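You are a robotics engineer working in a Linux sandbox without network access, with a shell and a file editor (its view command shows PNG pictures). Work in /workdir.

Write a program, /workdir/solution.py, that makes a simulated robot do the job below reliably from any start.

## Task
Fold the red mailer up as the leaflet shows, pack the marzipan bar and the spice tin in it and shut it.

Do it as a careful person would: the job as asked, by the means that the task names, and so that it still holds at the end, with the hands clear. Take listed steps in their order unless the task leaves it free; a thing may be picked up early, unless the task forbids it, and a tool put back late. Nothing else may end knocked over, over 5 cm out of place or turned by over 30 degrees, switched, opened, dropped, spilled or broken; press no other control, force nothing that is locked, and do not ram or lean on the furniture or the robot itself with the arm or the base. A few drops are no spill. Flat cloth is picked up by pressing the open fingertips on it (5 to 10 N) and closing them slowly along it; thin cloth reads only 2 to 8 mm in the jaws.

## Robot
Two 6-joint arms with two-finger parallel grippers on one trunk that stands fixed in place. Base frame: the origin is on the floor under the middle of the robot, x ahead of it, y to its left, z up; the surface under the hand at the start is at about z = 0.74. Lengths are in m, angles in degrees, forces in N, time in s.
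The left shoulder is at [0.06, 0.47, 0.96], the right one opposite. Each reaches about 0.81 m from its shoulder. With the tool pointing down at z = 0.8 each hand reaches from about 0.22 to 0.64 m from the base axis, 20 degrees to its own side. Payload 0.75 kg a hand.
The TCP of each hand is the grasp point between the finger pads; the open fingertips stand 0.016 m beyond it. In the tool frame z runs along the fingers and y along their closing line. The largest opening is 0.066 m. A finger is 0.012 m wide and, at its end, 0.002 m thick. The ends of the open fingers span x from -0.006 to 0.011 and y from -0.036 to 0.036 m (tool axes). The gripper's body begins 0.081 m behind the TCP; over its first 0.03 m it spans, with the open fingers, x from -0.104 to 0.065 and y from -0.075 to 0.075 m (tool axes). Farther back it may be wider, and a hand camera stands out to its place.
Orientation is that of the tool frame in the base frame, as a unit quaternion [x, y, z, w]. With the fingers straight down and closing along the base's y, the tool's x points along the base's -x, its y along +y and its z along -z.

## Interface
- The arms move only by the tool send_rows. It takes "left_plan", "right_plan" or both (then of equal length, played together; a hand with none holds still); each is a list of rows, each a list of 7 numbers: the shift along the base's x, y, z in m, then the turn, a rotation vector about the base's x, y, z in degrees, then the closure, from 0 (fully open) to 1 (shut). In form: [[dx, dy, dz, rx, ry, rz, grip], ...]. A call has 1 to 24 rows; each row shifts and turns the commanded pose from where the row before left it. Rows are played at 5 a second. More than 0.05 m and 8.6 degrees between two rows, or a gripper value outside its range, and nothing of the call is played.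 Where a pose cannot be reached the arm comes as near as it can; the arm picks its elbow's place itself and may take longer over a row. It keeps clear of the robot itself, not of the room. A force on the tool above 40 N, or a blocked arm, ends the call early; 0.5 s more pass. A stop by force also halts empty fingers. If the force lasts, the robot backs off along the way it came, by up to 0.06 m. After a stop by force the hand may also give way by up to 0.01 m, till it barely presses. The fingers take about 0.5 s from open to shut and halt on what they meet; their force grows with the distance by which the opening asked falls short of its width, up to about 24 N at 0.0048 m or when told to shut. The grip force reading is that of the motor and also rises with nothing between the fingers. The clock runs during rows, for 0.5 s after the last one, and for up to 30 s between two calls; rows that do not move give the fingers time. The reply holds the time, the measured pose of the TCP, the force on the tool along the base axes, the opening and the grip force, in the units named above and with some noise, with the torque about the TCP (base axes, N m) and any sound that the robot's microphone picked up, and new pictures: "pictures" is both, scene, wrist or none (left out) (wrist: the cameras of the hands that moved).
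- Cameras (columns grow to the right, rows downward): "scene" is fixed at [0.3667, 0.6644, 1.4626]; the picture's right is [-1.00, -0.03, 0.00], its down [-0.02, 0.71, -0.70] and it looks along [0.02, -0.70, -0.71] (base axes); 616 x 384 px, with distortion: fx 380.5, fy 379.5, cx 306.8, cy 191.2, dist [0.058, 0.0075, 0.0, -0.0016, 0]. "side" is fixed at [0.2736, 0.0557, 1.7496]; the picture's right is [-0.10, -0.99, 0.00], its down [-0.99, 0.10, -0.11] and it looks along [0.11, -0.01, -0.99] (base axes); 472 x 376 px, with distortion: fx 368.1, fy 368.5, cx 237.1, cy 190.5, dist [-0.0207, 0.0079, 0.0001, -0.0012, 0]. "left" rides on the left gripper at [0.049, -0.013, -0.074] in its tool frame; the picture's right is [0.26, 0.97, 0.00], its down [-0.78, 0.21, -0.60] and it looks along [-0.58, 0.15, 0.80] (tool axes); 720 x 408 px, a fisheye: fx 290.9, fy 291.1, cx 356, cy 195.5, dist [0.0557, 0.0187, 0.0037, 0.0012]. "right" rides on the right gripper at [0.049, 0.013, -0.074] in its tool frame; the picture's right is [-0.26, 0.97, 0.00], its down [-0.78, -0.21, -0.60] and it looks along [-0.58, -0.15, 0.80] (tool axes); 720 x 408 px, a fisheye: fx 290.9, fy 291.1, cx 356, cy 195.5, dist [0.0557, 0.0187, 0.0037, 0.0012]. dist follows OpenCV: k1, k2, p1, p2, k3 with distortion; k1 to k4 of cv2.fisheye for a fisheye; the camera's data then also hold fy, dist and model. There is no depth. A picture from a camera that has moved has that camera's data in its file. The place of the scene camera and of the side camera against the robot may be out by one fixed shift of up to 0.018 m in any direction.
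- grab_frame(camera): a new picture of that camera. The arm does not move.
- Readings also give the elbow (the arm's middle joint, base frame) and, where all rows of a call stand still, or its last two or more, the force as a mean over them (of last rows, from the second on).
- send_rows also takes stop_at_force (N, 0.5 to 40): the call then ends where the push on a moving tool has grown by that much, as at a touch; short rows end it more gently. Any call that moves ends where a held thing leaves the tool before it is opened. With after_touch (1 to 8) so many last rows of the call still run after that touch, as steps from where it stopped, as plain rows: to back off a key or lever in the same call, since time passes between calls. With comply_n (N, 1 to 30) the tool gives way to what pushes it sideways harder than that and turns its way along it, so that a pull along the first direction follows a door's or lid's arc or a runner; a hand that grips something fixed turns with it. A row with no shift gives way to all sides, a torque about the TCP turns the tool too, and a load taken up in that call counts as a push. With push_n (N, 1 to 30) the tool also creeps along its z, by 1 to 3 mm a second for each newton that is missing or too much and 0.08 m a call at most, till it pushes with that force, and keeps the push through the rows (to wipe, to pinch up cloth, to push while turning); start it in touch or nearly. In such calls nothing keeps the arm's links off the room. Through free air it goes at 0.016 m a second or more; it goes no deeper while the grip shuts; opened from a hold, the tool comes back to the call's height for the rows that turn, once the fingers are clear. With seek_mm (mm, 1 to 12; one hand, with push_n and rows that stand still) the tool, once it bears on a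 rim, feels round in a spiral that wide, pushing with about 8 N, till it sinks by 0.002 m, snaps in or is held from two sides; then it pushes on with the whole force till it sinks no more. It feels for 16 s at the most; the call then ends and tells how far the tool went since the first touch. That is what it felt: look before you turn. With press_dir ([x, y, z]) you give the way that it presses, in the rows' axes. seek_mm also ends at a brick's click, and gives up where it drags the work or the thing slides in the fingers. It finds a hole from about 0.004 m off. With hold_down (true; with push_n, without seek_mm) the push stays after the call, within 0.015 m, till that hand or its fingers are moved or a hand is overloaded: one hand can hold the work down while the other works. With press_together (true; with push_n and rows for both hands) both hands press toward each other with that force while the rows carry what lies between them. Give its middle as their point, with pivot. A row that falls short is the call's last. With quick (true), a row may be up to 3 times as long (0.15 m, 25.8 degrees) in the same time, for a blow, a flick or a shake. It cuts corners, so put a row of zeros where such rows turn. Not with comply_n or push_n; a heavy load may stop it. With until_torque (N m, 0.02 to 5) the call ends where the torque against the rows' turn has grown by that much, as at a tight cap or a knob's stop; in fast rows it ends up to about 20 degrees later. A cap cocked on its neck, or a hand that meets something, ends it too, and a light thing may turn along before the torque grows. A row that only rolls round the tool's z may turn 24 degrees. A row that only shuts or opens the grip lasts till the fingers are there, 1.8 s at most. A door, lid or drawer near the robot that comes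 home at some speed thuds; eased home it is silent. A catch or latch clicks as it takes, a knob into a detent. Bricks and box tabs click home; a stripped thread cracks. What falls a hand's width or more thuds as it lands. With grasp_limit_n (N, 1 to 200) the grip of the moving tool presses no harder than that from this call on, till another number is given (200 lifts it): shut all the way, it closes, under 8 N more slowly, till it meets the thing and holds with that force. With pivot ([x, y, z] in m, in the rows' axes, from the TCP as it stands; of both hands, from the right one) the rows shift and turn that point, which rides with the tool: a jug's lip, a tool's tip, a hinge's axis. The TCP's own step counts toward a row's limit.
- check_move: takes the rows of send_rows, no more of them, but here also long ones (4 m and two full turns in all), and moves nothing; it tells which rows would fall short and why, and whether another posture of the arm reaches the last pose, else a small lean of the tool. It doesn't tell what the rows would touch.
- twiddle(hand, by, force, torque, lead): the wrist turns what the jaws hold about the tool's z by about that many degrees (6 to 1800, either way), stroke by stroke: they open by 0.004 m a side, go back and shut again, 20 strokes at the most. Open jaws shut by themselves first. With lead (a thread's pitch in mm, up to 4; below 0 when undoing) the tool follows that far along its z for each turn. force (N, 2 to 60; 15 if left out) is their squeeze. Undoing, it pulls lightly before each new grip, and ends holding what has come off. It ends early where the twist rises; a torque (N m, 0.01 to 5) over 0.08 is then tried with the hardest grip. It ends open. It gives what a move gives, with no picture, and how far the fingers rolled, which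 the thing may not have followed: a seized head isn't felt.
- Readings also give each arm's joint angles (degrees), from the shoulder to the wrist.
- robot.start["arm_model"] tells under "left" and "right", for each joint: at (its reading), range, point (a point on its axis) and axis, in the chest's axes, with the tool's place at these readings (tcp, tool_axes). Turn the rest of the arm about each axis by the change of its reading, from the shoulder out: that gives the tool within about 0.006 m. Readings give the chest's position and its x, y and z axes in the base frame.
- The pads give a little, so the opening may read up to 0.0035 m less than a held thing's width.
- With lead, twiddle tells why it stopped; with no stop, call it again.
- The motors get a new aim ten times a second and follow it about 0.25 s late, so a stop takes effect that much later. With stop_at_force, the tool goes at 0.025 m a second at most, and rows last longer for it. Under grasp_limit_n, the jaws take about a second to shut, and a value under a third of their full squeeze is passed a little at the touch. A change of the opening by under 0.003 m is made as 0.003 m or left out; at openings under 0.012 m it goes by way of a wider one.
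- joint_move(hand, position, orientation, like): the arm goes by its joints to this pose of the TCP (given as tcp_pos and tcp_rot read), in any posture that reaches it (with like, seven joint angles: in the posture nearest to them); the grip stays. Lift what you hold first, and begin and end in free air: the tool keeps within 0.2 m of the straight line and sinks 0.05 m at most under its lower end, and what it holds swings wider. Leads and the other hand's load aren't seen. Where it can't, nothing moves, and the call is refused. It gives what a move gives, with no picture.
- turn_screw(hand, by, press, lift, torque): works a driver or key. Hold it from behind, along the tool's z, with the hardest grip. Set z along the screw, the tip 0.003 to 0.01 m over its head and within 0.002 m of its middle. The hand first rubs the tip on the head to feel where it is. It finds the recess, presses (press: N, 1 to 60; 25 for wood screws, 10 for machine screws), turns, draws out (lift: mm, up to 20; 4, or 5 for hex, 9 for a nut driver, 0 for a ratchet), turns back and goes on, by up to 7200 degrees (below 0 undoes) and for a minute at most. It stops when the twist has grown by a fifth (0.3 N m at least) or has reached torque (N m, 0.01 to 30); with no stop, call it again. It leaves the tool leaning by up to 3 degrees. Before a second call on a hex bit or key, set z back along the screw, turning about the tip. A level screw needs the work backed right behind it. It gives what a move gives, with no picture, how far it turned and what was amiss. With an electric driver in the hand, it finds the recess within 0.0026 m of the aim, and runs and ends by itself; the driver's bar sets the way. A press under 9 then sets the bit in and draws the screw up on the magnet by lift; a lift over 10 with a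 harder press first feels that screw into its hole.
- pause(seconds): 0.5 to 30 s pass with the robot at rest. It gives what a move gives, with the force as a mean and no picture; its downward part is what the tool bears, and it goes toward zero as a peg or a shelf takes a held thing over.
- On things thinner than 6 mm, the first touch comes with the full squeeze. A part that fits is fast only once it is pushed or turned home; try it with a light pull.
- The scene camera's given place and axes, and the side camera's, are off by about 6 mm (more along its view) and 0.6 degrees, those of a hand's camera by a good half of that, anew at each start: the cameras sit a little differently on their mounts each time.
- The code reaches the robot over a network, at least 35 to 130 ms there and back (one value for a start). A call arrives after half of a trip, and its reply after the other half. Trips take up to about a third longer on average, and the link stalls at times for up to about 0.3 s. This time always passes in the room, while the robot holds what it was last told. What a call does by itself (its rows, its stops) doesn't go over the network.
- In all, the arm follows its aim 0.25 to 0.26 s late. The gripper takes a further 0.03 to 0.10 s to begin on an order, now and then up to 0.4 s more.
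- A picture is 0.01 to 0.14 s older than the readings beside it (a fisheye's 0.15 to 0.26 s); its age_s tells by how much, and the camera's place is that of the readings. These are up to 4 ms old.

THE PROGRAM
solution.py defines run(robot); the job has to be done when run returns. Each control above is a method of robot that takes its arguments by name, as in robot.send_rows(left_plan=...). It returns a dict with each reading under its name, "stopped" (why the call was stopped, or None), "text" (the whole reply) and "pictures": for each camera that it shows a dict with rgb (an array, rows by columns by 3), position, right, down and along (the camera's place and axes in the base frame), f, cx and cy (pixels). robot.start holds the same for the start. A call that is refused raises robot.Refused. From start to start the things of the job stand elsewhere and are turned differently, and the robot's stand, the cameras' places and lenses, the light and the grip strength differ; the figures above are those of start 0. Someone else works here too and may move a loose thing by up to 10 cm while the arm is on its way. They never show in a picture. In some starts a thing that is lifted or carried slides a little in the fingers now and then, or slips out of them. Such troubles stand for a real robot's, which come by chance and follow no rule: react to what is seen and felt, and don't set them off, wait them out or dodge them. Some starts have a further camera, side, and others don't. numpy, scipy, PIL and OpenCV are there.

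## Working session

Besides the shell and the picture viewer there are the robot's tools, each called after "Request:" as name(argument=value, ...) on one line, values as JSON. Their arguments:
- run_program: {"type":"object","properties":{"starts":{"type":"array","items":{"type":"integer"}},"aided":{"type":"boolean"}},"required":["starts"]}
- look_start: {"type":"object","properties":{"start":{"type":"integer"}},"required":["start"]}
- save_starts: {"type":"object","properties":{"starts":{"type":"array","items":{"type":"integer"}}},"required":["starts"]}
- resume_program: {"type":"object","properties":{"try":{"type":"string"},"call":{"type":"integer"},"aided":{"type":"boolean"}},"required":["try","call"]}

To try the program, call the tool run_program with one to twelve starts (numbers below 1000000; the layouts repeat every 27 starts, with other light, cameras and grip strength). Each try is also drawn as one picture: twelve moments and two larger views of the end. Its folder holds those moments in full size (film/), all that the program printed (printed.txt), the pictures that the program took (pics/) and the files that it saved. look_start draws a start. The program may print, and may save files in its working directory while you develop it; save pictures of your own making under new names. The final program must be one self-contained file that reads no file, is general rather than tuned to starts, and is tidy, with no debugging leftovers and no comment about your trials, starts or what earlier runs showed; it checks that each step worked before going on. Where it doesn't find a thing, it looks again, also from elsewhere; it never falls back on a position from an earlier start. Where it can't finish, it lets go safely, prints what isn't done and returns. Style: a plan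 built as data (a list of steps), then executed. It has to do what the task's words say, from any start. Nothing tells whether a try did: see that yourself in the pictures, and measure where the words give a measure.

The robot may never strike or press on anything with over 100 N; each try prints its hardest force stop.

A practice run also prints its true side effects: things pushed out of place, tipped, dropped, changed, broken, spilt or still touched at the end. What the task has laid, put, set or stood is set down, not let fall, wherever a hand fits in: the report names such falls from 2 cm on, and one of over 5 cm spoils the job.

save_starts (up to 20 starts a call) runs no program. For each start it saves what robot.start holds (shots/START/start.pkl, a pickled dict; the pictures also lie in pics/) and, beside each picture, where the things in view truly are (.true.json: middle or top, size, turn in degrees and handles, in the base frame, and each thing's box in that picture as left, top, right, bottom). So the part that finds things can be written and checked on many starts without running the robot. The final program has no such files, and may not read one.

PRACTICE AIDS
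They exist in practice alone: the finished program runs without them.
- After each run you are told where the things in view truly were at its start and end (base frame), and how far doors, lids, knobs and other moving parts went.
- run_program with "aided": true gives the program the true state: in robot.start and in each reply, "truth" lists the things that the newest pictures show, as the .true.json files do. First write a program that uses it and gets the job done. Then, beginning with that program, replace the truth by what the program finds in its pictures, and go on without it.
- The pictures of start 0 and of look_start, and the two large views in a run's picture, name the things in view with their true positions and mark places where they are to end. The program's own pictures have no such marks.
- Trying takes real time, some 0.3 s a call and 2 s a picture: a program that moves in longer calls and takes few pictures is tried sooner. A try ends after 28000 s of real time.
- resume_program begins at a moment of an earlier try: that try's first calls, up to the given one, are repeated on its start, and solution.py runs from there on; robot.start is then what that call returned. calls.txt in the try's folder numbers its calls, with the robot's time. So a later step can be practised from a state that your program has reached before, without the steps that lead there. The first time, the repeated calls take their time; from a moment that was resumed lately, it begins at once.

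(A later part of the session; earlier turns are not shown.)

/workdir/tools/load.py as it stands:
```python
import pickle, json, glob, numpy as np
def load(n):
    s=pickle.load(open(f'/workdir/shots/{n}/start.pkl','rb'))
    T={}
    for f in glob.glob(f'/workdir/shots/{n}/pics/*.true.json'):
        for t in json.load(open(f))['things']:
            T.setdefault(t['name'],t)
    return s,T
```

Request:
run_program(starts=[9,10,11,12,13,14], aided=true)

```text
start 9: the program ran to its end; ended at 506 s after 244 calls; force stops 1, the hardest at 40 N; side effects: none; picture: runs/052_start9/film.png
truly, at the start (base frame, m): red mailer middle [0.357, -0.05, 0.741], turned -81.0 degrees; marzipan bar middle [0.481, 0.229, 0.749], turned 23.0 degrees; red mailer inside top [0.361, -0.05, 0.743], turned -81.0 degrees; spice tin middle [0.288, -0.376, 0.749], turned 177.0 degrees; red mailer left wall top middle [0.33, 0.112, 0.741], turned to 0.0 degrees (shut 90.0, open 0.0); red mailer left outer wall middle [0.336, 0.078, 0.741], turned to -0.0 degrees (shut 90.0, open 0.0); red mailer left inner wall middle [0.325, 0.146, 0.741], turned to 0.0 degrees (shut 90.0, open 0.0); red mailer left back ear middle [0.423, 0.082, 0.741], turned to 0.0 degrees (shut 90.0, open 0.0); red mailer left front ear middle [0.252, 0.054, 0.741], turned to -0.0 degrees (shut 90.0, open 0.0); red mailer back wall middle [0.444, -0.036, 0.741], turned to -0.0 degrees (shut 90.0, open 0.0); red mailer left lid wing middle [0.511, 0.086, 0.741], turned to 0.0 degrees (shut 90.0, open 0.0); red mailer front wall middle [0.27, -0.064, 0.741], turned to 0.0 degrees (shut 90.0, open 0.0); red mailer lid middle [0.529, -0.022, 0.741], turned to -0.0 degrees (shut 90.0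, open 0.0); red mailer right inner wall middle [0.388, -0.247, 0.741], turned to 0.0 degrees (shut 90.0, open 0.0); red mailer right wall top middle [0.383, -0.213, 0.741], turned to 0.0 degrees (shut 90.0, open 0.0); red mailer right outer wall middle [0.377, -0.179, 0.741], turned to -0.0 degrees (shut 90.0, open 0.0)
truly, at the end (base frame, m): red mailer middle [0.451, -0.125, 0.742], turned -157.0 degrees; marzipan bar middle [0.302, 0.374, 0.749], turned 89.0 degrees; red mailer inside top [0.453, -0.129, 0.743], turned -157.0 degrees; spice tin middle [0.297, -0.378, 0.749], turned -90.0 degrees; red mailer right lid wing middle [0.402, -0.29, 0.832], turned to 0.2 degrees (shut 90.0, open 0.0); red mailer right back ear middle [0.371, -0.242, 0.765], turned to 0.1 degrees (shut 90.0, open 0.0); red mailer lid middle [0.503, -0.247, 0.832], turned to -0.6 degrees (shut 90.0, open 0.0); red mailer right outer wall middle [0.332, -0.176, 0.741], turned to -0.0 degrees (shut 90.0, open 0.0); red mailer back wall middle [0.481, -0.196, 0.766], turned to 50.4 degrees (shut 90.0, open 0.0); red mailer tuck flap middle [0.524, -0.296, 0.895], turned to 0.1 degrees (shut 90.0, open 0.0); red mailer right wall top middle [0.3, -0.19, 0.742], turned to 0.6 degrees (shut 90.0, open 0.0); red mailer left front ear middle [0.528, 0.001, 0.742], turned to 0.2 degrees (shut 90.0, open 0.0); red mailer right inner wall middle [0.268, -0.204, 0.742], turned to -0.1 degrees (shut 90.0, open 0.0); red mailer front wall middle [0.417, -0.045, 0.742], turned to 0.1 degrees (shut 90.0, open 0.0); red mailer right front ear middle [0.307, -0.093, 0.742], turned to 0.3 degrees (shut 90.0, open 0.0); red mailer left lid wing middle [0.603, -0.202, 0.834], turned to 8.1 degrees (shut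 90.0, open 0.0)
truly, parts that move: red mailer left wall top turns from 90 (shut) to 0 (open) degrees: 0 at the start, 0 to 1.1 on the way, 0.4 at the end; red mailer left outer wall turns from 90 (shut) to 0 (open) degrees: -0 at the start, -0.1 to 0.4 on the way, 0.1 at the end; red mailer left inner wall turns from 90 (shut) to 0 (open) degrees: 0 at the start, -0.1 to 0 on the way, -0.1 at the end; red mailer left back ear turns from 90 (shut) to 0 (open) degrees: 0 at the start, -17.2 to 0.7 on the way, 0.7 at the end; red mailer left front ear turns from 90 (shut) to 0 (open) degrees: -0 at the start, -0 to 0.2 on the way, 0.2 at the end; red mailer back wall turns from 90 (shut) to 0 (open) degrees: -0 at the start, -0 to 127.9 on the way, 50.4 at the end; red mailer left lid wing turns from 90 (shut) to 0 (open) degrees: 0 at the start, 0 to 30.1 on the way, 8.1 at the end; red mailer front wall turns from 90 (shut) to 0 (open) degrees: 0 at the start, -0.5 to 1.3 on the way, 0.1 at the end
fold the back wall up: a move was cut short (stopped in row 8 (right hand): the force on the tool passed its limit at 40 N (the readings are from after the stop); the commanded pose is now the measured one); the mailer cannot be made out
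fold the back wall up: the mailer is not where it was
fold the back wall up: a finger has not come down on the spot to be held
fold the back wall up: a finger has not come down on the spot to be held
fold the back wall up: a finger has not come down on the spot to be held
Not done: fold the back wall up, fold the front wall up, fold the right ears in, fold the left ears in, lift the right side, bend the right side at its top, stand both walls upright, roll the right side in and lock it, lift the left side, bend the left side at its top, roll the left side in and lock it, pack the spice tin, pack the marzipan bar, fold the left wing in, fold the right wing in, bend the tuck flap, shut the lid

start 10: the program ran to its end; ended at 413 s after 222 calls; force stops 0; side effects: none; picture: runs/052_start10/film.png
truly, at the start (base frame, m): red mailer middle [0.327, -0.044, 0.741], turned -55.0 degrees; marzipan bar middle [0.398, 0.317, 0.749], turned -20.0 degrees; red mailer inside top [0.33, -0.041, 0.743], turned -55.0 degrees; spice tin middle [0.261, -0.329, 0.749], turned -158.0 degrees; red mailer left back ear middle [0.329, 0.104, 0.741], turned to 0.0 degrees (shut 90.0, open 0.0); red mailer right inner wall middle [0.441, -0.207, 0.741], turned to 0.0 degrees (shut 90.0, open 0.0); red mailer left lid wing middle [0.407, 0.147, 0.741], turned to 0.0 degrees (shut 90.0, open 0.0); red mailer right wall top middle [0.421, -0.179, 0.741], turned to 0.0 degrees (shut 90.0, open 0.0); red mailer left outer wall middle [0.252, 0.063, 0.741], turned to -0.0 degrees (shut 90.0, open 0.0); red mailer left wall top middle [0.232, 0.091, 0.741], turned to 0.0 degrees (shut 90.0, open 0.0); red mailer left inner wall middle [0.213, 0.119, 0.741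], turned to 0.0 degrees (shut 90.0, open 0.0); red mailer right outer wall middle [0.401, -0.15, 0.741], turned to -0.0 degrees (shut 90.0, open 0.0); red mailer back wall middle [0.399, 0.007, 0.741], turned to -0.0 degrees (shut 90.0, open 0.0); red mailer right front ear middle [0.324, -0.192, 0.741], turned to -0.0 degrees (shut 90.0, open 0.0); red mailer lid middle [0.47, 0.056, 0.741], turned to -0.0 degrees (shut 90.0, open 0.0); red mailer right back ear middle [0.466, -0.092, 0.741], turned to 0.0 degrees (shut 90.0, open 0.0)
truly, at the end (base frame, m): red mailer middle [0.463, -0.153, 0.743], turned -134.0 degrees; marzipan bar middle [0.303, 0.375, 0.749], turned -91.0 degrees; red mailer inside top [0.466, -0.156, 0.744], turned -134.0 degrees; spice tin middle [0.3, -0.376, 0.749], turned -88.0 degrees; red mailer right lid wing middle [0.478, -0.319, 0.84], turned to 0.2 degrees (shut 90.0, open 0.0); red mailer right outer wall middle [0.373, -0.247, 0.746], turned to 2.5 degrees (shut 90.0, open 0.0); red mailer right back ear middle [0.435, -0.292, 0.768], turned to 0.1 degrees (shut 90.0, open 0.0); red mailer right wall top middle [0.349, -0.272, 0.748], turned to 3.7 degrees (shut 90.0, open 0.0); red mailer right front ear middle [0.318, -0.179, 0.745], turned to 0.2 degrees (shut 90.0, open 0.0); red mailer left front ear middle [0.484, -0.007, 0.742], turned to 1.3 degrees (shut 90.0, open 0.0); red mailer lid middle [0.555, -0.239, 0.838], turned to 8.2 degrees (shut 90.0, open 0.0); red mailer right inner wall middle [0.326, -0.296, 0.754], turned to 3.5 degrees (shut 90.0, open 0.0); red mailer back wall middle [0.519, -0.206, 0.767], turned to 50.4 degrees (shut 90.0, open 0.0); red mailer front wall middle [0.4, -0.092, 0.743], turned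 to 0.2 degrees (shut 90.0, open 0.0); red mailer tuck flap middle [0.586, -0.268, 0.909], turned to 0.3 degrees (shut 90.0, open 0.0); red mailer left wall top middle [0.578, -0.034, 0.742], turned to 0.5 degrees (shut 90.0, open 0.0)
truly, parts that move: red mailer left back ear turns from 90 (shut) to 0 (open) degrees: 0 at the start, -12.4 to 0.3 on the way, -0.2 at the end; red mailer right inner wall turns from 90 (shut) to 0 (open) degrees: 0 at the start, 0 to 7.7 on the way, 3.5 at the end; red mailer left lid wing turns from 90 (shut) to 0 (open) degrees: 0 at the start, 0 to 34.6 on the way, 9.5 at the end; red mailer right wall top turns from 90 (shut) to 0 (open) degrees: 0 at the start, 0 to 8.6 on the way, 3.7 at the end; red mailer left outer wall turns from 90 (shut) to 0 (open) degrees: -0 at the start, -0.1 to 1.3 on the way, 0.7 at the end; red mailer left wall top turns from 90 (shut) to 0 (open) degrees: 0 at the start, 0 to 0.8 on the way, 0.5 at the end; red mailer left inner wall turns from 90 (shut) to 0 (open) degrees: 0 at the start, -0.1 to 0 on the way, -0.1 at the end; red mailer right outer wall turns from 90 (shut) to 0 (open) degrees: -0 at the start, -0.1 to 2.5 on the way, 2.5 at the end
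fold the back wall up: the mailer is not where it was
fold the back wall up: the mailer cannot be made out
fold the back wall up: the mailer is not where it was
fold the back wall up: a finger has not come down on the spot to be held
fold the back wall up: a finger has not come down on the spot to be held
Not done: fold the back wall up, fold the front wall up, fold the right ears in, fold the left ears in, lift the right side, bend the right side at its top, stand both walls upright, roll the right side in and lock it, lift the left side, bend the left side at its top, roll the left side in and lock it, pack the spice tin, pack the marzipan bar, fold the left wing in, fold the right wing in, bend the tuck flap, shut the lid

start 11: the program ran to its end; ended at 484 s after 252 calls; force stops 0; side effects: none; picture: runs/052_start11/film.png
truly, at the start (base frame, m): red mailer middle [0.333, 0.057, 0.741], turned -76.0 degrees; marzipan bar middle [0.473, 0.313, 0.749], turned 29.0 degrees; red mailer inside top [0.336, 0.058, 0.743], turned -76.0 degrees; spice tin middle [0.312, -0.311, 0.749], turned -137.0 degrees; red mailer right front ear middle [0.279, -0.08, 0.741], turned to -0.0 degrees (shut 90.0, open 0.0); red mailer right outer wall middle [0.365, -0.069, 0.741], turned to -0.0 degrees (shut 90.0, open 0.0); red mailer right wall top middle [0.374, -0.102, 0.741], turned to 0.0 degrees (shut 90.0, open 0.0); red mailer front wall middle [0.248, 0.035, 0.741], turned to 0.0 degrees (shut 90.0, open 0.0); red mailer right inner wall middle [0.382, -0.135, 0.741], turned to 0.0 degrees (shut 90.0, open 0.0); red mailer left back ear middle [0.387, 0.195, 0.741], turned to 0.0 degrees (shut 90.0, open 0.0); red mailer right back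 ear middle [0.446, -0.037, 0.741], turned to 0.0 degrees (shut 90.0, open 0.0); red mailer left outer wall middle [0.3, 0.183, 0.741], turned to -0.0 degrees (shut 90.0, open 0.0); red mailer left wall top middle [0.291, 0.217, 0.741], turned to 0.0 degrees (shut 90.0, open 0.0); red mailer left lid wing middle [0.474, 0.208, 0.741], turned to 0.0 degrees (shut 90.0, open 0.0); red mailer back wall middle [0.418, 0.079, 0.741], turned to -0.0 degrees (shut 90.0, open 0.0); red mailer left inner wall middle [0.283, 0.25, 0.741], turned to 0.0 degrees (shut 90.0, open 0.0)
truly, at the end (base frame, m): red mailer middle [0.459, -0.172, 0.742], turned -144.0 degrees; marzipan bar middle [0.304, 0.378, 0.749], turned 89.0 degrees; red mailer inside top [0.461, -0.175, 0.743], turned -144.0 degrees; spice tin middle [0.28, -0.384, 0.749], turned -66.0 degrees; red mailer right lid wing middle [0.441, -0.336, 0.839], turned to 0.2 degrees (shut 90.0, open 0.0); red mailer right back ear middle [0.406, -0.304, 0.765], turned to 0.1 degrees (shut 90.0, open 0.0); red mailer right outer wall middle [0.353, -0.248, 0.741], turned to -0.0 degrees (shut 90.0, open 0.0); red mailer lid middle [0.53, -0.271, 0.839], turned to 11.0 degrees (shut 90.0, open 0.0); red mailer back wall middle [0.504, -0.234, 0.766], turned to 50.9 degrees (shut 90.0, open 0.0); red mailer right wall top middle [0.325, -0.269, 0.742], turned to 0.8 degrees (shut 90.0, open 0.0); red mailer right front ear middle [0.311, -0.172, 0.742], turned to 0.2 degrees (shut 90.0, open 0.0); red mailer left front ear middle [0.505, -0.032, 0.742], turned to 0.2 degrees (shut 90.0, open 0.0); red mailer front wall middle [0.407, -0.101, 0.742], turned to 0.0 degrees (shut 90.0, open 0.0); red mailer tuck flap middle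 [0.553, -0.302, 0.912], turned to 0.2 degrees (shut 90.0, open 0.0); red mailer right inner wall middle [0.297, -0.289, 0.742], turned to 0.2 degrees (shut 90.0, open 0.0); red mailer left lid wing middle [0.618, -0.205, 0.84], turned to 6.7 degrees (shut 90.0, open 0.0)
truly, parts that move: red mailer right front ear turns from 90 (shut) to 0 (open) degrees: -0 at the start, -0 to 0.2 on the way, 0.2 at the end; red mailer right outer wall turns from 90 (shut) to 0 (open) degrees: -0 at the start, -0.1 to 1.3 on the way, -0 at the end; red mailer right wall top turns from 90 (shut) to 0 (open) degrees: 0 at the start, 0 to 1.2 on the way, 0.8 at the end; red mailer front wall turns from 90 (shut) to 0 (open) degrees: 0 at the start, -0.5 to 0.1 on the way, 0 at the end; red mailer right inner wall turns from 90 (shut) to 0 (open) degrees: 0 at the start, 0 to 0.2 on the way, 0.2 at the end; red mailer left back ear turns from 90 (shut) to 0 (open) degrees: 0 at the start, -9.4 to 0.3 on the way, -1.4 at the end; red mailer right back ear turns from 90 (shut) to 0 (open) degrees: 0 at the start, 0 to 0.1 on the way, 0.1 at the end; red mailer left outer wall turns from 90 (shut) to 0 (open) degrees: -0 at the start, -0.1 to 0.3 on the way, 0 at the end
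find the blank: the pictures do not agree on where the blank lies
fold the back wall up: the back stands at 45 degrees
fold the back wall up: a finger has not come down on the spot to be held
fold the back wall up: a finger has not come down on the spot to be held
fold the back wall up: a finger has not come down on the spot to be held
fold the back wall up: a finger has not come down on the spot to be held
Not done: fold the back wall up, fold the front wall up, fold the right ears in, fold the left ears in, lift the right side, bend the right side at its top, stand both walls upright, roll the right side in and lock it, lift the left side, bend the left side at its top, roll the left side in and lock it, pack the spice tin, pack the marzipan bar, fold the left wing in, fold the right wing in, bend the tuck flap, shut the lid

start 12: the program ran to its end; ended at 524 s after 268 calls; force stops 0; side effects: none; picture: runs/052_start12/film.png
truly, at the start (base frame, m): red mailer middle [0.358, 0.029, 0.741], turned -126.0 degrees; marzipan bar middle [0.436, 0.365, 0.749], turned -14.0 degrees; red mailer inside top [0.361, 0.027, 0.743], turned -126.0 degrees; spice tin middle [0.416, -0.275, 0.749], turned -154.0 degrees; red mailer right back ear middle [0.358, -0.119, 0.741], turned to 0.0 degrees (shut 90.0, open 0.0); red mailer right outer wall middle [0.282, -0.076, 0.741], turned to -0.0 degrees (shut 90.0, open 0.0); red mailer right wall top middle [0.261, -0.104, 0.741], turned to 0.0 degrees (shut 90.0, open 0.0); red mailer right inner wall middle [0.241, -0.132, 0.741], turned to 0.0 degrees (shut 90.0, open 0.0); red mailer right lid wing middle [0.435, -0.163, 0.741], turned to 0.0 degrees (shut 90.0, open 0.0); red mailer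 back wall middle [0.429, -0.022, 0.741], turned to -0.0 degrees (shut 90.0, open 0.0); red mailer left front ear middle [0.359, 0.177, 0.741], turned to -0.0 degrees (shut 90.0, open 0.0); red mailer front wall middle [0.287, 0.081, 0.741], turned to 0.0 degrees (shut 90.0, open 0.0); red mailer right front ear middle [0.217, -0.017, 0.741], turned to -0.0 degrees (shut 90.0, open 0.0); red mailer lid middle [0.499, -0.073, 0.741], turned to -0.0 degrees (shut 90.0, open 0.0); red mailer left outer wall middle [0.435, 0.135, 0.741], turned to -0.0 degrees (shut 90.0, open 0.0); red mailer left wall top middle [0.455, 0.163, 0.741], turned to 0.0 degrees (shut 90.0, open 0.0)
truly, at the end (base frame, m): red mailer middle [0.445, -0.157, 0.741], turned -150.0 degrees; marzipan bar middle [0.303, 0.377, 0.749], turned -91.0 degrees; red mailer inside top [0.447, -0.16, 0.743], turned -150.0 degrees; spice tin middle [0.29, -0.384, 0.749], turned -77.0 degrees; red mailer right lid wing middle [0.414, -0.326, 0.833], turned to -1.2 degrees (shut 90.0, open 0.0); red mailer right back ear middle [0.378, -0.282, 0.765], turned to 0.3 degrees (shut 90.0, open 0.0); red mailer right outer wall middle [0.332, -0.221, 0.742], turned to 0.0 degrees (shut 90.0, open 0.0); red mailer lid middle [0.51, -0.271, 0.833], turned to -0.4 degrees (shut 90.0, open 0.0); red mailer right wall top middle [0.301, -0.238, 0.742], turned to 0.6 degrees (shut 90.0, open 0.0); red mailer back wall middle [0.483, -0.223, 0.766], turned to 50.8 degrees (shut 90.0, open 0.0); red mailer left front ear middle [0.506, -0.022, 0.742], turned to 0.1 degrees (shut 90.0, open 0.0); red mailer right front ear middle [0.298, -0.141, 0.742], turned to 0.1 degrees (shut 90.0, open 0.0); red mailer right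 inner wall middle [0.272, -0.255, 0.742], turned to -0.1 degrees (shut 90.0, open 0.0); red mailer tuck flap middle [0.536, -0.317, 0.897], turned to 0.3 degrees (shut 90.0, open 0.0); red mailer front wall middle [0.402, -0.08, 0.742], turned to 0.3 degrees (shut 90.0, open 0.0); red mailer left lid wing middle [0.603, -0.214, 0.836], turned to 12.6 degrees (shut 90.0, open 0.0)
truly, parts that move: red mailer right back ear turns from 90 (shut) to 0 (open) degrees: 0 at the start, 0 to 0.4 on the way, 0.3 at the end; red mailer right outer wall turns from 90 (shut) to 0 (open) degrees: -0 at the start, -0.1 to 1.8 on the way, 0 at the end; red mailer right wall top turns from 90 (shut) to 0 (open) degrees: 0 at the start, 0 to 1.3 on the way, 0.6 at the end; red mailer right inner wall turns from 90 (shut) to 0 (open) degrees: 0 at the start, -0.1 to 0 on the way, -0.1 at the end; red mailer right lid wing turns from 90 (shut) to 0 (open) degrees: 0 at the start, -1.2 to 0.4 on the way, -1.2 at the end; red mailer back wall turns from 90 (shut) to 0 (open) degrees: -0 at the start, -0 to 126.2 on the way, 50.8 at the end; red mailer left front ear turns from 90 (shut) to 0 (open) degrees: -0 at the start, -0 to 0.1 on the way, 0.1 at the end; red mailer front wall turns from 90 (shut) to 0 (open) degrees: 0 at the start, 0 to 1.3 on the way, 0.3 at the end
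find the blank: the pictures do not agree on where the blank lies
fold the back wall up: the mailer cannot be made out
fold the back wall up: the mailer is not where it was
fold the back wall up: a finger has not come down on the spot to be held
fold the back wall up: a finger has not come down on the spot to be held
fold the back wall up: a finger has not come down on the spot to be held
Not done: fold the back wall up, fold the front wall up, fold the right ears in, fold the left ears in, lift the right side, bend the right side at its top, stand both walls upright, roll the right side in and lock it, lift the left side, bend the left side at its top, roll the left side in and lock it, pack the spice tin, pack the marzipan bar, fold the left wing in, fold the right wing in, bend the tuck flap, shut the lid

start 13: the program ran to its end; ended at 143 s after 81 calls; force stops 0; side effects: none; picture: runs/052_start13/film.png
truly, at the start (base frame, m): red mailer middle [0.301, -0.014, 0.741], turned -105.0 degrees; marzipan bar middle [0.452, 0.33, 0.749], turned -2.0 degrees; red mailer inside top [0.305, -0.015, 0.743], turned -105.0 degrees; spice tin middle [0.315, -0.372, 0.749], turned -132.0 degrees; red mailer right back ear middle [0.355, -0.152, 0.741], turned to 0.0 degrees (shut 90.0, open 0.0); red mailer right lid wing middle [0.443, -0.164, 0.741], turned to 0.0 degrees (shut 90.0, open 0.0); red mailer left outer wall middle [0.334, 0.112, 0.741], turned to -0.0 degrees (shut 90.0, open 0.0); red mailer left wall top middle [0.343, 0.146, 0.741], turned to 0.0 degrees (shut 90.0, open 0.0); red mailer left back ear middle [0.415, 0.081, 0.741], turned to 0.0 degrees (shut 90.0, open 0.0); red mailer left inner wall middle [0.351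, 0.179, 0.741], turned to 0.0 degrees (shut 90.0, open 0.0); red mailer back wall middle [0.387, -0.036, 0.741], turned to -0.0 degrees (shut 90.0, open 0.0); red mailer lid middle [0.47, -0.058, 0.741], turned to -0.0 degrees (shut 90.0, open 0.0); red mailer right outer wall middle [0.269, -0.14, 0.741], turned to -0.0 degrees (shut 90.0, open 0.0); red mailer left front ear middle [0.248, 0.124, 0.741], turned to -0.0 degrees (shut 90.0, open 0.0); red mailer right wall top middle [0.26, -0.173, 0.741], turned to 0.0 degrees (shut 90.0, open 0.0); red mailer right inner wall middle [0.251, -0.206, 0.741], turned to 0.0 degrees (shut 90.0, open 0.0)
truly, at the end (base frame, m): red mailer middle [0.301, -0.014, 0.741], turned -105.0 degrees; marzipan bar middle [0.452, 0.33, 0.749], turned -2.0 degrees; red mailer inside top [0.305, -0.015, 0.743], turned -105.0 degrees; spice tin middle [0.3, -0.378, 0.749], turned -90.0 degrees; red mailer left wall top middle [0.343, 0.146, 0.741], turned to 0.0 degrees (shut 90.0, open 0.0); red mailer left outer wall middle [0.334, 0.112, 0.741], turned to -0.0 degrees (shut 90.0, open 0.0); red mailer right outer wall middle [0.269, -0.14, 0.741], turned to -0.0 degrees (shut 90.0, open 0.0); red mailer left inner wall middle [0.351, 0.179, 0.741], turned to 0.0 degrees (shut 90.0, open 0.0); red mailer right wall top middle [0.26, -0.173, 0.741], turned to 0.0 degrees (shut 90.0, open 0.0); red mailer right inner wall middle [0.251, -0.206, 0.741], turned to 0.0 degrees (shut 90.0, open 0.0); red mailer left back ear middle [0.415, 0.081, 0.741], turned to 0.0 degrees (shut 90.0, open 0.0); red mailer right back ear middle [0.355, -0.152, 0.741], turned to 0.0 degrees (shut 90.0, open 0.0); red mailer right front ear middle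 [0.187, -0.108, 0.741], turned to -0.0 degrees (shut 90.0, open 0.0); red mailer left front ear middle [0.248, 0.124, 0.741], turned to -0.0 degrees (shut 90.0, open 0.0); red mailer back wall middle [0.387, -0.036, 0.741], turned to -0.0 degrees (shut 90.0, open 0.0); red mailer front wall middle [0.216, 0.008, 0.741], turned to 0.0 degrees (shut 90.0, open 0.0)
truly, parts that move: red mailer right back ear turns from 90 (shut) to 0 (open) degrees: 0 at the start, 0 to 0 on the way, 0 at the end; red mailer right lid wing turns from 90 (shut) to 0 (open) degrees: 0 at the start, 0 to 0 on the way, 0 at the end; red mailer left outer wall turns from 90 (shut) to 0 (open) degrees: -0 at the start, -0 to -0 on the way, -0 at the end; red mailer left wall top turns from 90 (shut) to 0 (open) degrees: 0 at the start, 0 to 0 on the way, 0 at the end; red mailer left back ear turns from 90 (shut) to 0 (open) degrees: 0 at the start, 0 to 0 on the way, 0 at the end; red mailer left inner wall turns from 90 (shut) to 0 (open) degrees: 0 at the start, 0 to 0 on the way, 0 at the end; red mailer back wall turns from 90 (shut) to 0 (open) degrees: -0 at the start, -0 to -0 on the way, -0 at the end; red mailer lid turns from 90 (shut) to 0 (open) degrees: -0 at the start, -0 to -0 on the way, -0 at the end
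set the marzipan bar aside: the marzipan bar is not where it was
set the marzipan bar aside: the marzipan bar is not where it was
set the marzipan bar aside: the marzipan bar is not where it was
set the marzipan bar aside: the marzipan bar is not where it was
set the marzipan bar aside: the marzipan bar is not where it was
Not done: set the marzipan bar aside, raise the back wall, fold the back wall up, fold the front wall up, fold the right ears in, fold the left ears in, lift the right side, bend the right side at its top, stand both walls upright, roll the right side in and lock it, lift the left side, bend the left side at its top, roll the left side in and lock it, pack the spice tin, pack the marzipan bar, fold the left wing in, fold the right wing in, bend the tuck flap, shut the lid

start 14: the program ran to its end; ended at 149 s after 79 calls; force stops 0; side effects: none; picture: runs/052_start14/film.png
truly, at the start (base frame, m): red mailer middle [0.346, 0.02, 0.741], turned -58.0 degrees; marzipan bar middle [0.318, 0.303, 0.749], turned 18.0 degrees; red mailer inside top [0.349, 0.022, 0.743], turned -58.0 degrees; spice tin middle [0.349, -0.389, 0.749], turned -175.0 degrees; red mailer left outer wall middle [0.276, 0.13, 0.741], turned to -0.0 degrees (shut 90.0, open 0.0); red mailer left front ear middle [0.209, 0.075, 0.741], turned to -0.0 degrees (shut 90.0, open 0.0); red mailer left wall top middle [0.258, 0.16, 0.741], turned to 0.0 degrees (shut 90.0, open 0.0); red mailer left inner wall middle [0.24, 0.189, 0.741], turned to 0.0 degrees (shut 90.0, open 0.0); red mailer right front ear middle [0.337, -0.127, 0.741], turned to -0.0 degrees (shut 90.0, open 0.0); red mailer front wall middle [0.272, -0.027, 0.741], turned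 to 0.0 degrees (shut 90.0, open 0.0); red mailer left back ear middle [0.355, 0.168, 0.741], turned to 0.0 degrees (shut 90.0, open 0.0); red mailer back wall middle [0.42, 0.067, 0.741], turned to -0.0 degrees (shut 90.0, open 0.0); red mailer right outer wall middle [0.415, -0.09, 0.741], turned to -0.0 degrees (shut 90.0, open 0.0); red mailer right wall top middle [0.434, -0.119, 0.741], turned to 0.0 degrees (shut 90.0, open 0.0); red mailer left lid wing middle [0.435, 0.207, 0.741], turned to 0.0 degrees (shut 90.0, open 0.0); red mailer right inner wall middle [0.452, -0.148, 0.741], turned to 0.0 degrees (shut 90.0, open 0.0)
truly, at the end (base frame, m): red mailer middle [0.346, 0.02, 0.741], turned -58.0 degrees; marzipan bar middle [0.318, 0.303, 0.749], turned 18.0 degrees; red mailer inside top [0.349, 0.022, 0.743], turned -58.0 degrees; spice tin middle [0.297, -0.376, 0.749], turned -90.0 degrees; red mailer left wall top middle [0.258, 0.16, 0.741], turned to 0.0 degrees (shut 90.0, open 0.0); red mailer left outer wall middle [0.276, 0.13, 0.741], turned to -0.0 degrees (shut 90.0, open 0.0); red mailer right front ear middle [0.337, -0.127, 0.741], turned to -0.0 degrees (shut 90.0, open 0.0); red mailer left inner wall middle [0.24, 0.189, 0.741], turned to 0.0 degrees (shut 90.0, open 0.0); red mailer right outer wall middle [0.415, -0.09, 0.741], turned to -0.0 degrees (shut 90.0, open 0.0); red mailer right wall top middle [0.434, -0.119, 0.741], turned to 0.0 degrees (shut 90.0, open 0.0); red mailer left back ear middle [0.355, 0.168, 0.741], turned to 0.0 degrees (shut 90.0, open 0.0); red mailer right inner wall middle [0.452, -0.148, 0.741], turned to 0.0 degrees (shut 90.0, open 0.0); red mailer left front ear middle [0.209, 0.075, 0.741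], turned to -0.0 degrees (shut 90.0, open 0.0); red mailer front wall middle [0.272, -0.027, 0.741], turned to 0.0 degrees (shut 90.0, open 0.0); red mailer right back ear middle [0.483, -0.035, 0.741], turned to 0.0 degrees (shut 90.0, open 0.0); red mailer left lid wing middle [0.435, 0.207, 0.741], turned to 0.0 degrees (shut 90.0, open 0.0)
truly, parts that move: red mailer left outer wall turns from 90 (shut) to 0 (open) degrees: -0 at the start, -0 to -0 on the way, -0 at the end; red mailer left front ear turns from 90 (shut) to 0 (open) degrees: -0 at the start, -0 to -0 on the way, -0 at the end; red mailer left wall top turns from 90 (shut) to 0 (open) degrees: 0 at the start, 0 to 0 on the way, 0 at the end; red mailer left inner wall turns from 90 (shut) to 0 (open) degrees: 0 at the start, 0 to 0 on the way, 0 at the end; red mailer right front ear turns from 90 (shut) to 0 (open) degrees: -0 at the start, -0 to -0 on the way, -0 at the end; red mailer front wall turns from 90 (shut) to 0 (open) degrees: 0 at the start, 0 to 0 on the way, 0 at the end; red mailer left back ear turns from 90 (shut) to 0 (open) degrees: 0 at the start, 0 to 0 on the way, 0 at the end; red mailer back wall turns from 90 (shut) to 0 (open) degrees: -0 at the start, -0 to -0 on the way, -0 at the end
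set the marzipan bar aside: the marzipan bar is not where it was
set the marzipan bar aside: the marzipan bar is not where it was
set the marzipan bar aside: the marzipan bar is not where it was
set the marzipan bar aside: the marzipan bar is not where it was
set the marzipan bar aside: the marzipan bar is not where it was
Not done: set the marzipan bar aside, raise the back wall, fold the back wall up, fold the front wall up, fold the right ears in, fold the left ears in, lift the right side, bend the right side at its top, stand both walls upright, roll the right side in and lock it, lift the left side, bend the left side at its top, roll the left side in and lock it, pack the spice tin, pack the marzipan bar, fold the left wing in, fold the right wing in, bend the tuck flap, shut the lid
```

```bash
cd /workdir; for s in 11 12 10; do echo == $s; grep -v renew runs/052_start$s/log.txt | cut -c1-150 | awk '/STEP 0/||/cal /{print} /STEP 4/{c++} c>=1&&c<=2{print}' | head -24; done; for s in 13 14; do echo == $s;  grep -A8 "STEP 2" runs/052_start$s/log.txt | cut -c1-150 | head -12; done
```

```text
== 11
STEP 0 find the blank call 2 t 1.6
  cal [(201, 4), (157, 2), (177, 5), (198, 0), (141, 28), (199, 2), (123, 10), (125, 0)] place [331.8 59.8 14.8] err [-1.2 2.8 0.8] t0 
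STEP 0 find the blank call 16 t 23.4
  cal [(197, 3), (156, 3), (183, 4), (192, 0), (158, 15), (201, 2), (127, 9), (125, 0)] place [332.0 60.6 14.9] err [-1.0 3.6 0.9] t0 
STEP 4 fold the back wall up call 126 t 193.0
    approach 129 147 54
    fit True 306 25 [479.3 -1.8 16.8]
  survey 145 place [479.3 -1.8 16.8] err [0.3 3.2 0.8] t0 
    approach 149 140 92
    fit False 30 231 [478.7 -164.9 -48.7]
    fit False 14 219 [474.3 -186.8 -19.7]
    fit False 31 217 [480.9 -166.4 -47.4]
    fit False 10 200 [477.5 -189.8 -12.9]
    fit False 333 192 [455.6 -166.6 -55.5]
    fit False 334 191 [456.4 -165.6 -55.5]
    fit False 333 192 [455.6 -166.6 -55.5]
    fit False 335 189 [455.2 -166.3 -55.6]
    fit True 570 54 [456.0 -167.9 -55.2]
  survey 192 place [456.0 -167.9 -55.2] err [1.0 7.1 -1.2] t0 B=45/51 lid=19/11 Lbe=-17/-1 Rbe=3/0
  AMISS ['the back stands at 45 degrees']
STEP 4 fold the back wall up call 192 t 321.9
    approach 198 140 83
    pressed 200 ('l', array([24.5, -15.4, 99.1])) ('r', array([-0.6, -0.3, 1.2]))
  survey 207 place [455.8 -170.7 -53.4] err [-0.2 3.3 0.6] t0 B=46/51 lid=17/11 Lbe=3/? Rbe=4/0
== 12
STEP 0 find the blank call 2 t 1.6
  cal [(196, 1), (208, 0), (184, 4), (269, 3), (135, 33), (207, 6), (113, 2), (136, 3)] place [357.0 31.3 -36.5] err [-1.0 2.3 -0.5] t0 
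STEP 0 find the blank call 16 t 23.5
  cal [(174, 20), (202, 0), (190, 2), (268, 3), (199, 3), (205, 8), (107, 10), (129, 4)] place [357.8 29.9 -36.6] err [-0.2 0.9 -0.6] t0 
STEP 4 fold the back wall up call 140 t 212.7
    approach 143 121 70
    fit True 298 29 [478.5 -2.1 15.6]
  survey 159 place [478.5 -2.1 15.6] err [-2.5 -0.1 0.6] t0 
    approach 163 202 50
    fit False 0 218 [453.2 -199.3 9.1]
    fit False 7 250 [445.7 -181.6 -9.1]
    fit False 1 144 [449.5 -187.1 88.6]
    fit False 10 242 [406.9 -156.5 57.2]
    fit False 39 477 [476.6 -197.6 -44.9]
    fit False 11 502 [435.5 -214.9 6.0]
    fit False 9 436 [437.4 -178.5 19.3]
    fit False 31 341 [534.2 -193.1 115.3]
    fit False 32 712 [454.9 -170.5 -40.2]
    fit False 44 672 [461.8 -165.9 -45.5]
    fit False 128 637 [445.9 -204.4 -37.3]
    fit False 75 674 [396.5 -202.8 1.9]
  AMISS ['the mailer cannot be made out']
STEP 4 fold the back wall up call 207 t 353.6
    approach 211 29 167
== 10
STEP 0 find the blank call 2 t 1.6
  cal [(181, 2), (171, 0), (216, 4), (186, 3), (173, 5), (160, 8), (100, 2), (100, 0)] place [325.4 -43.2 35.5] err [-1.6 0.8 0.5] t0 
STEP 4 fold the back wall up call 109 t 172.9
    approach 112 121 57
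  survey 127 place [478.1 -0.1 16.6] err [-1.9 0.9 0.6] t0 
    approach 131 108 111
  survey 137 place [478.3 -0.3 16.6] err [-1.7 0.7 0.6] t0 B=46/? lid=3/? Lbe=1/0 Rbe=0/0
  AMISS ['the mailer is not where it was']
STEP 4 fold the back wall up call 137 t 216.5
    approach 141 204 30
    fit False 1 267 [486.3 -136.3 -17.4]
    fit False 3 198 [494.1 -130.1 -22.4]
    fit False 4 141 [487.9 -171.2 94.1]
    fit False 4 223 [434.2 -171.2 45.2]
    fit False 7 587 [459.6 -164.9 -10.6]
    fit False 4 496 [459.2 -182.0 12.6]
    fit False 14 399 [454.0 -218.0 25.6]
    fit False 18 503 [403.5 -223.1 47.5]
    fit False 50 723 [450.1 -192.5 -19.7]
    fit False 200 547 [456.8 -153.1 -46.5]
    fit False 54 626 [475.0 -198.1 78.9]
    fit False 46 547 [405.0 -227.4 44.1]
  AMISS ['the mailer cannot be made out']
== 13
STEP 2 set the marzipan bar aside call 32 t 50.8
    item 34 marzi [447.0 330.0 -1.5] err [-5.0 0.0 0.5] 
    item 36 marzi None err  
  survey 41 place [298.3 -14.3 -14.3] err [-2.7 -0.3 0.7] t0 
  AMISS ['the marzipan bar is not where it was']
STEP 2 set the marzipan bar aside call 41 t 69.4
    item 44 marzi [450.0 332.8 -1.5] err [-2.0 2.8 0.5] 
    item 46 marzi None err  
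  survey 51 place [297.8 -15.1 -14.4] err [-3.2 -1.1 0.6] t0 
  AMISS ['the marzipan bar is not where it was']
STEP 2 set the marzipan bar aside call 51 t 87.9
    item 54 marzi [451.5 331.3 -0.8] err [-0.5 1.3 1.2] 
== 14
STEP 2 set the marzipan bar aside call 30 t 49.9
    item 32 marzi [314.5 302.0 18.8] err [-3.5 -1.0 0.8] 
    item 34 marzi None err  
  survey 39 place [347.6 21.0 32.7] err [1.6 1.0 0.7] t0 
  AMISS ['the marzipan bar is not where it was']
STEP 2 set the marzipan bar aside call 39 t 68.6
    item 42 marzi [318.7 307.0 17.2] err [0.7 4.0 -0.8] 
    item 44 marzi None err  
  survey 49 place [348.1 21.2 32.8] err [2.1 1.2 0.8] t0 
  AMISS ['the marzipan bar is not where it was']
STEP 2 set the marzipan bar aside call 49 t 88.7
    item 52 marzi [320.0 306.3 15.0] err [2.0 3.3 -3.0] 
```

```bash
cd /workdir; cat src/d_find.py; cat tools/env.py
```

```text
# ---------------------------------------------------------------- finding

def standing(x, y, yaw, height=0.0):
    return shift([x, y, TABLE + height]) @ spin(Z * yaw)


def climb(score, start, steps):
    """The best place (x, y, yaw) near the start, and its score."""
    place, best = np.array(start, float), score(start)
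    ways = np.stack(np.meshgrid(*[(-1, 0, 1)] * 3), -1).reshape(-1, 3)
    ways = ways[np.isin(abs(ways).sum(1), (1, 2))] * [1, 1, 0.5]
    for step in steps:
        for _ in range(6):
            scores = [score(place + step * way) for way in ways]
            if max(scores) <= best:
                break
            place, best = place + step * ways[np.argmax(scores)], max(scores)
    return place, best


class Canvas:
    """Draws shapes as a camera would see them, to weigh them against what it does see."""

    def __init__(self, estimate, view, pro, contra):
        self.estimate, self.view, self.eye = estimate, view, estimate.camera(view)
        self.evidence = view.evidence(pro, contra)

    def pixels(self, points):
        return self.estimate.pixels(self.view, self.eye, points)

    def cover(self, shapes, convex=False):
        mask = np.zeros(self.evidence.shape, np.uint8)
        corners = np.int32(((self.pixels(np.vstack(shapes)) + 0.5) / COARSE - 0.5) * 16)
        for polygon in np.split(corners, np.cumsum([len(shape) for shape in shapes[:-1]], dtype=int)):
            cv2.fillPoly(mask, [cv2.convexHull(polygon) if convex else polygon], 1, shift=4)
        return mask > 0

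    def weigh(self, shapes, convex=False):
        return self.evidence[self.cover(shapes, convex)].sum()

    def stripes(self, poses, names):
        """How well the picture bears out those cut faces of these panels that it ought to show."""
        points = np.vstack([apply(poses[name], PANELS[name].rim[PANELS[name].cut]) for name in names])
        outward = np.vstack([PANELS[name].outward[PANELS[name].cut] @ poses[name][:3, :3].T for name in names])
        rays, pixels = points - self.eye[:3, 3], self.pixels(points)
        shown = self.view.inside(pixels) & ((unit(rays) * outward).sum(1) < -0.3)
        shown[shown] = first_hit(poses, self.eye[:3, 3], rays[shown]) > 0.98
        return sample(self.view.stripe_evidence, pixels[shown]).sum()


def card_canvases(estimate, views):
    return [Canvas(estimate, view, view.red, view.ground) for view in views]


def best_place(estimate, canvases, starts, steps):
    """Where the mailer, folded as it is thought to be, best covers the red."""
    shapes = [apply(pose, PANELS[name].shape) for name, pose in fold_up(estimate.angles).items()]

    def score(place):
        pose = standing(*place)
        return sum(canvas.weigh([apply(pose, shape) for shape in shapes]) for canvas in canvases)

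    return max((climb(score, start, steps) for start in starts), key=lambda found: found[1])[0]


def best_state(estimate, canvases, crease):
    """The angle of one crease that best covers the red, and lays the cut faces on their pale stripes."""
    moving, known = carried_by(crease), estimate.angles
    others = [apply(pose, PANELS[name].shape) for name, pose in estimate.placed().items() if name not in moving]
    uncovered = [canvas.evidence * ~canvas.cover(others) for canvas in canvases]

    def score(state):
        poses = estimate.placed(state)
        shapes = [apply(poses[name], PANELS[name].shape) for name in moving]
        total = -min(1.5 * max(abs(angle - known[name]) for name, angle in state.items()), 50)
        return total + sum(evidence[canvas.cover(shapes)].sum() + canvas.stripes(poses, moving)
                           for canvas, evidence in zip(canvases, uncovered))

    states = states_of(crease)
    return max([{name: known[name] for name in states[0]}] + states, key=score)


def fits(estimate, views):
    borne, gainsaid = estimate.agreement(views)
    return borne > 15 * len(views) and gainsaid < 0.15 * borne


def fitted(estimate, views, creases, starts):
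    """A new estimate, with the mailer sought from these places on and these creases at any angle."""
    prior = estimate.loosened()
    canvases = card_canvases(prior, views)
    prior.put(best_place(prior, canvases, starts, (16, 8, 4, 2)), 4, 2)
    result = deepcopy(prior)
    for attempt in range(3):
        changed = attempt == 0
        for crease in creases:
            state = best_state(result, canvases, crease)
            if attempt == 0 or any(abs(angle - result.angles[name]) > 5 for name, angle in state.items()):
                changed = True
                for name, angle in state.items():
                    prior.expect(name, angle, 5)
                    result.expect(name, angle, 5)
        if not changed:
            break
        prior.put(best_place(result, canvases, [result.place], (3,)), 4, 2)
        result = deepcopy(prior)
        result.update(views)
        canvases = card_canvases(result, views)
    return result


def places_around(place):
    return [place, *(place + np.diag([70, 70, 35])), *(place - np.diag([70, 70, 35]))]


def calibrated(estimate, views):
    """A new estimate, with the arms' geometry fitted to these pictures of the flat blank."""
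    result = deepcopy(estimate)
    canvases = card_canvases(result, views)
    place = best_place(result, canvases, places_around(result.place), (24, 12, 6))
    result.put(place, 15, 5)
    eyes = [result.box @ inverse(standing(*best_place(result, [canvas], [place], (8, 4, 2)))) @ canvas.eye
            for canvas in canvases]
    result.update(views, (25, 20, 16, 12, 8, 5, 4, 3, 3), eyes)
    result.calibration = result.mean.copy(), result.cov.copy()
    return result


class Item:
    """A flat block of one colour; how it is gripped, and the x, yaw, height and tilt at which it is packed."""

    def __init__(self, name, hand, size, colour, squeeze, lean, packed):
        self.name, self.hand, self.size, self.colour = name, hand, np.array(size), colour
        self.squeeze, self.lean, (self.x, self.yaw, self.height, self.tilt) = squeeze, lean, packed
        self.side = 1 if hand == 'left' else -1
        length, width, height = self.size / 2
        self.corners = np.array([(a * x, b * y, z) for x, y in ((length, width - 5), (length - 5, width), (0, width))
                                 for a in (-1, 1) for b in (-1, 1) for z in (0, 2 * height)])


TIN = Item('spice tin', 'right', (86, 53, 18), 'green', 12, 12, (2, 0, CARD, 0))
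BAR = Item('marzipan bar', 'left', (110, 45, 18), 'cream', 5, 0, (8, 90, CARD + 18, 14))


def find_item(estimate, views, item, height=0.0):
    """The x, y and yaw of an item that lies flat at this height, or None."""
    canvases = [Canvas(estimate, view, getattr(view, item.colour), view.table | view.red) for view in views]
    cells = np.stack(np.meshgrid(np.arange(215, EASEL - 10, 5), np.arange(-540, 541, 5)), -1)
    tops = np.concatenate([cells, np.full((*cells.shape[:2], 1), TABLE + height + item.size[2])], -1)
    seen = sum(sample(canvas.evidence.clip(0), canvas.pixels(tops) / COARSE) for canvas in canvases)
    likely = cv2.GaussianBlur(seen, (0, 0), 4)
    start = cells[np.unravel_index(likely.argmax(), likely.shape)]

    def score(place):
        return sum(canvas.weigh([apply(standing(*place, height), item.corners)], True) for canvas in canvases)

    place = max((climb(score, [*start, yaw], (12, 6, 3)) for yaw in range(0, 180, 30)), key=lambda found: found[1])[0]
    place = climb(score, place, (3, 1.5, 0.7))[0]
    covered = np.concatenate([canvas.evidence[canvas.cover([apply(standing(*place, height), item.corners)], True)]
                              for canvas in canvases])
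    own, foreign = covered.clip(0).sum(), -covered.clip(None, 0).sum()
    return place if own > max(40, 0.4 * len(covered)) and foreign < 0.25 * own else None


def find_held(estimate, view, item, grasp):
    """The grasp as it now is, if the item has slid or turned between the fingers."""
    canvas = Canvas(estimate, view, getattr(view, item.colour), view.table | view.red)
    tool = estimate.tool(view.hand, view.q)

    def slid(way):
        return spin(Y * way[2], apply(grasp, TIP)) @ shift([way[0], 0, way[1]])

    def score(way):
        cost = 8 * np.linalg.norm(way * np.array([1, 3, 3]))
        return canvas.weigh([apply(tool @ inverse(grasp) @ slid(way), item.corners)], True) - cost

    return inverse(slid(climb(score, np.zeros(3), (6, 3, 1.5))[0])) @ grasp
import sys, glob, pickle, time, json
sys.path.insert(0,'/workdir/tools')
for _f in sorted(glob.glob('/workdir/src/[a-y]_*.py')): exec(compile(open(_f).read(),_f,'exec'))
from load import load
np.set_printoptions(precision=2, suppress=True, linewidth=200)
def draw(E, view, eye=None):
    im=view.picture['rgb'][...,::-1].copy(); eye=E.camera(view) if eye is None else eye
    P,U,N,O,free,band=E.edges(view,eye)
    for u,f,b in zip(U,free,band): cv2.circle(im,(int(round(u[0])),int(round(u[1]))),1,(0,255,255) if f else (0,255,0) if b>2 else (255,255,255),-1)
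    return im[::-1,::-1].copy()
def sheet(ims,cols=2,name='out/a.png',width=1600):
    ims=list(ims)
    while len(ims)%cols: ims.append(np.zeros_like(ims[0]))
    g=np.vstack([np.hstack(ims[i:i+cols]) for i in range(0,len(ims),cols)])
    if g.shape[1]>width: g=cv2.resize(g,None,fx=width/g.shape[1],fy=width/g.shape[1],interpolation=cv2.INTER_AREA)
    cv2.imwrite('/workdir/'+name,g)
def saved(f):
    h,pic,q,w,e,truth,qs,ws=pickle.load(open(f,'rb')); E=Estimate(e['mounts']); vars(E).update(e); return View(h,pic,q,w,E.mounts[h]),E,truth

import os; _cwd=os.getcwd(); os.chdir('/tmp'); exec(open('/workdir/dev/dbg.py').read().split('class Spy')[0]); os.chdir(_cwd)
def true_place(T):
    m=[t for t in things({'truth':T}) if t['name']=='red mailer']
    return np.array([m[0]['centre'][0]*1000,m[0]['centre'][1]*1000,m[0]['yaw']+90]) if m else None
def true_angles(T): return {LONG[k]:v for k,v in ang({'truth':T}).items()}
BRIEF={v:k for k,v in LONG.items()}
def folder(run): return sorted(glob.glob('/workdir/runs/'+run+'*'))[-1] if run[-1]=='_' or '_' not in run else '/workdir/runs/'+run.replace('_','_start')
def history(run):
    f=open(folder(run)+'/hist.pkl','rb')
    while True:
        try: yield pickle.load(f)
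        except EOFError: return
def est(e): E=Estimate(e['mounts']); vars(E).update(e); return E
def dumped(f):
    vs,rest,truth=pickle.load(open(f,'rb')); rest=[est(x) if isinstance(x,dict) and 'mounts' in x else x for x in rest]; d=os.path.dirname(f)
    return [View(h,dict(p,rgb=cv2.imread(glob.glob(f'{d}/pics/*{n:03d}_{h}.png')[0])[...,::-1].copy()),q,w,rest[0].mounts[h]) for h,n,p,q,w in vs],rest,truth
```

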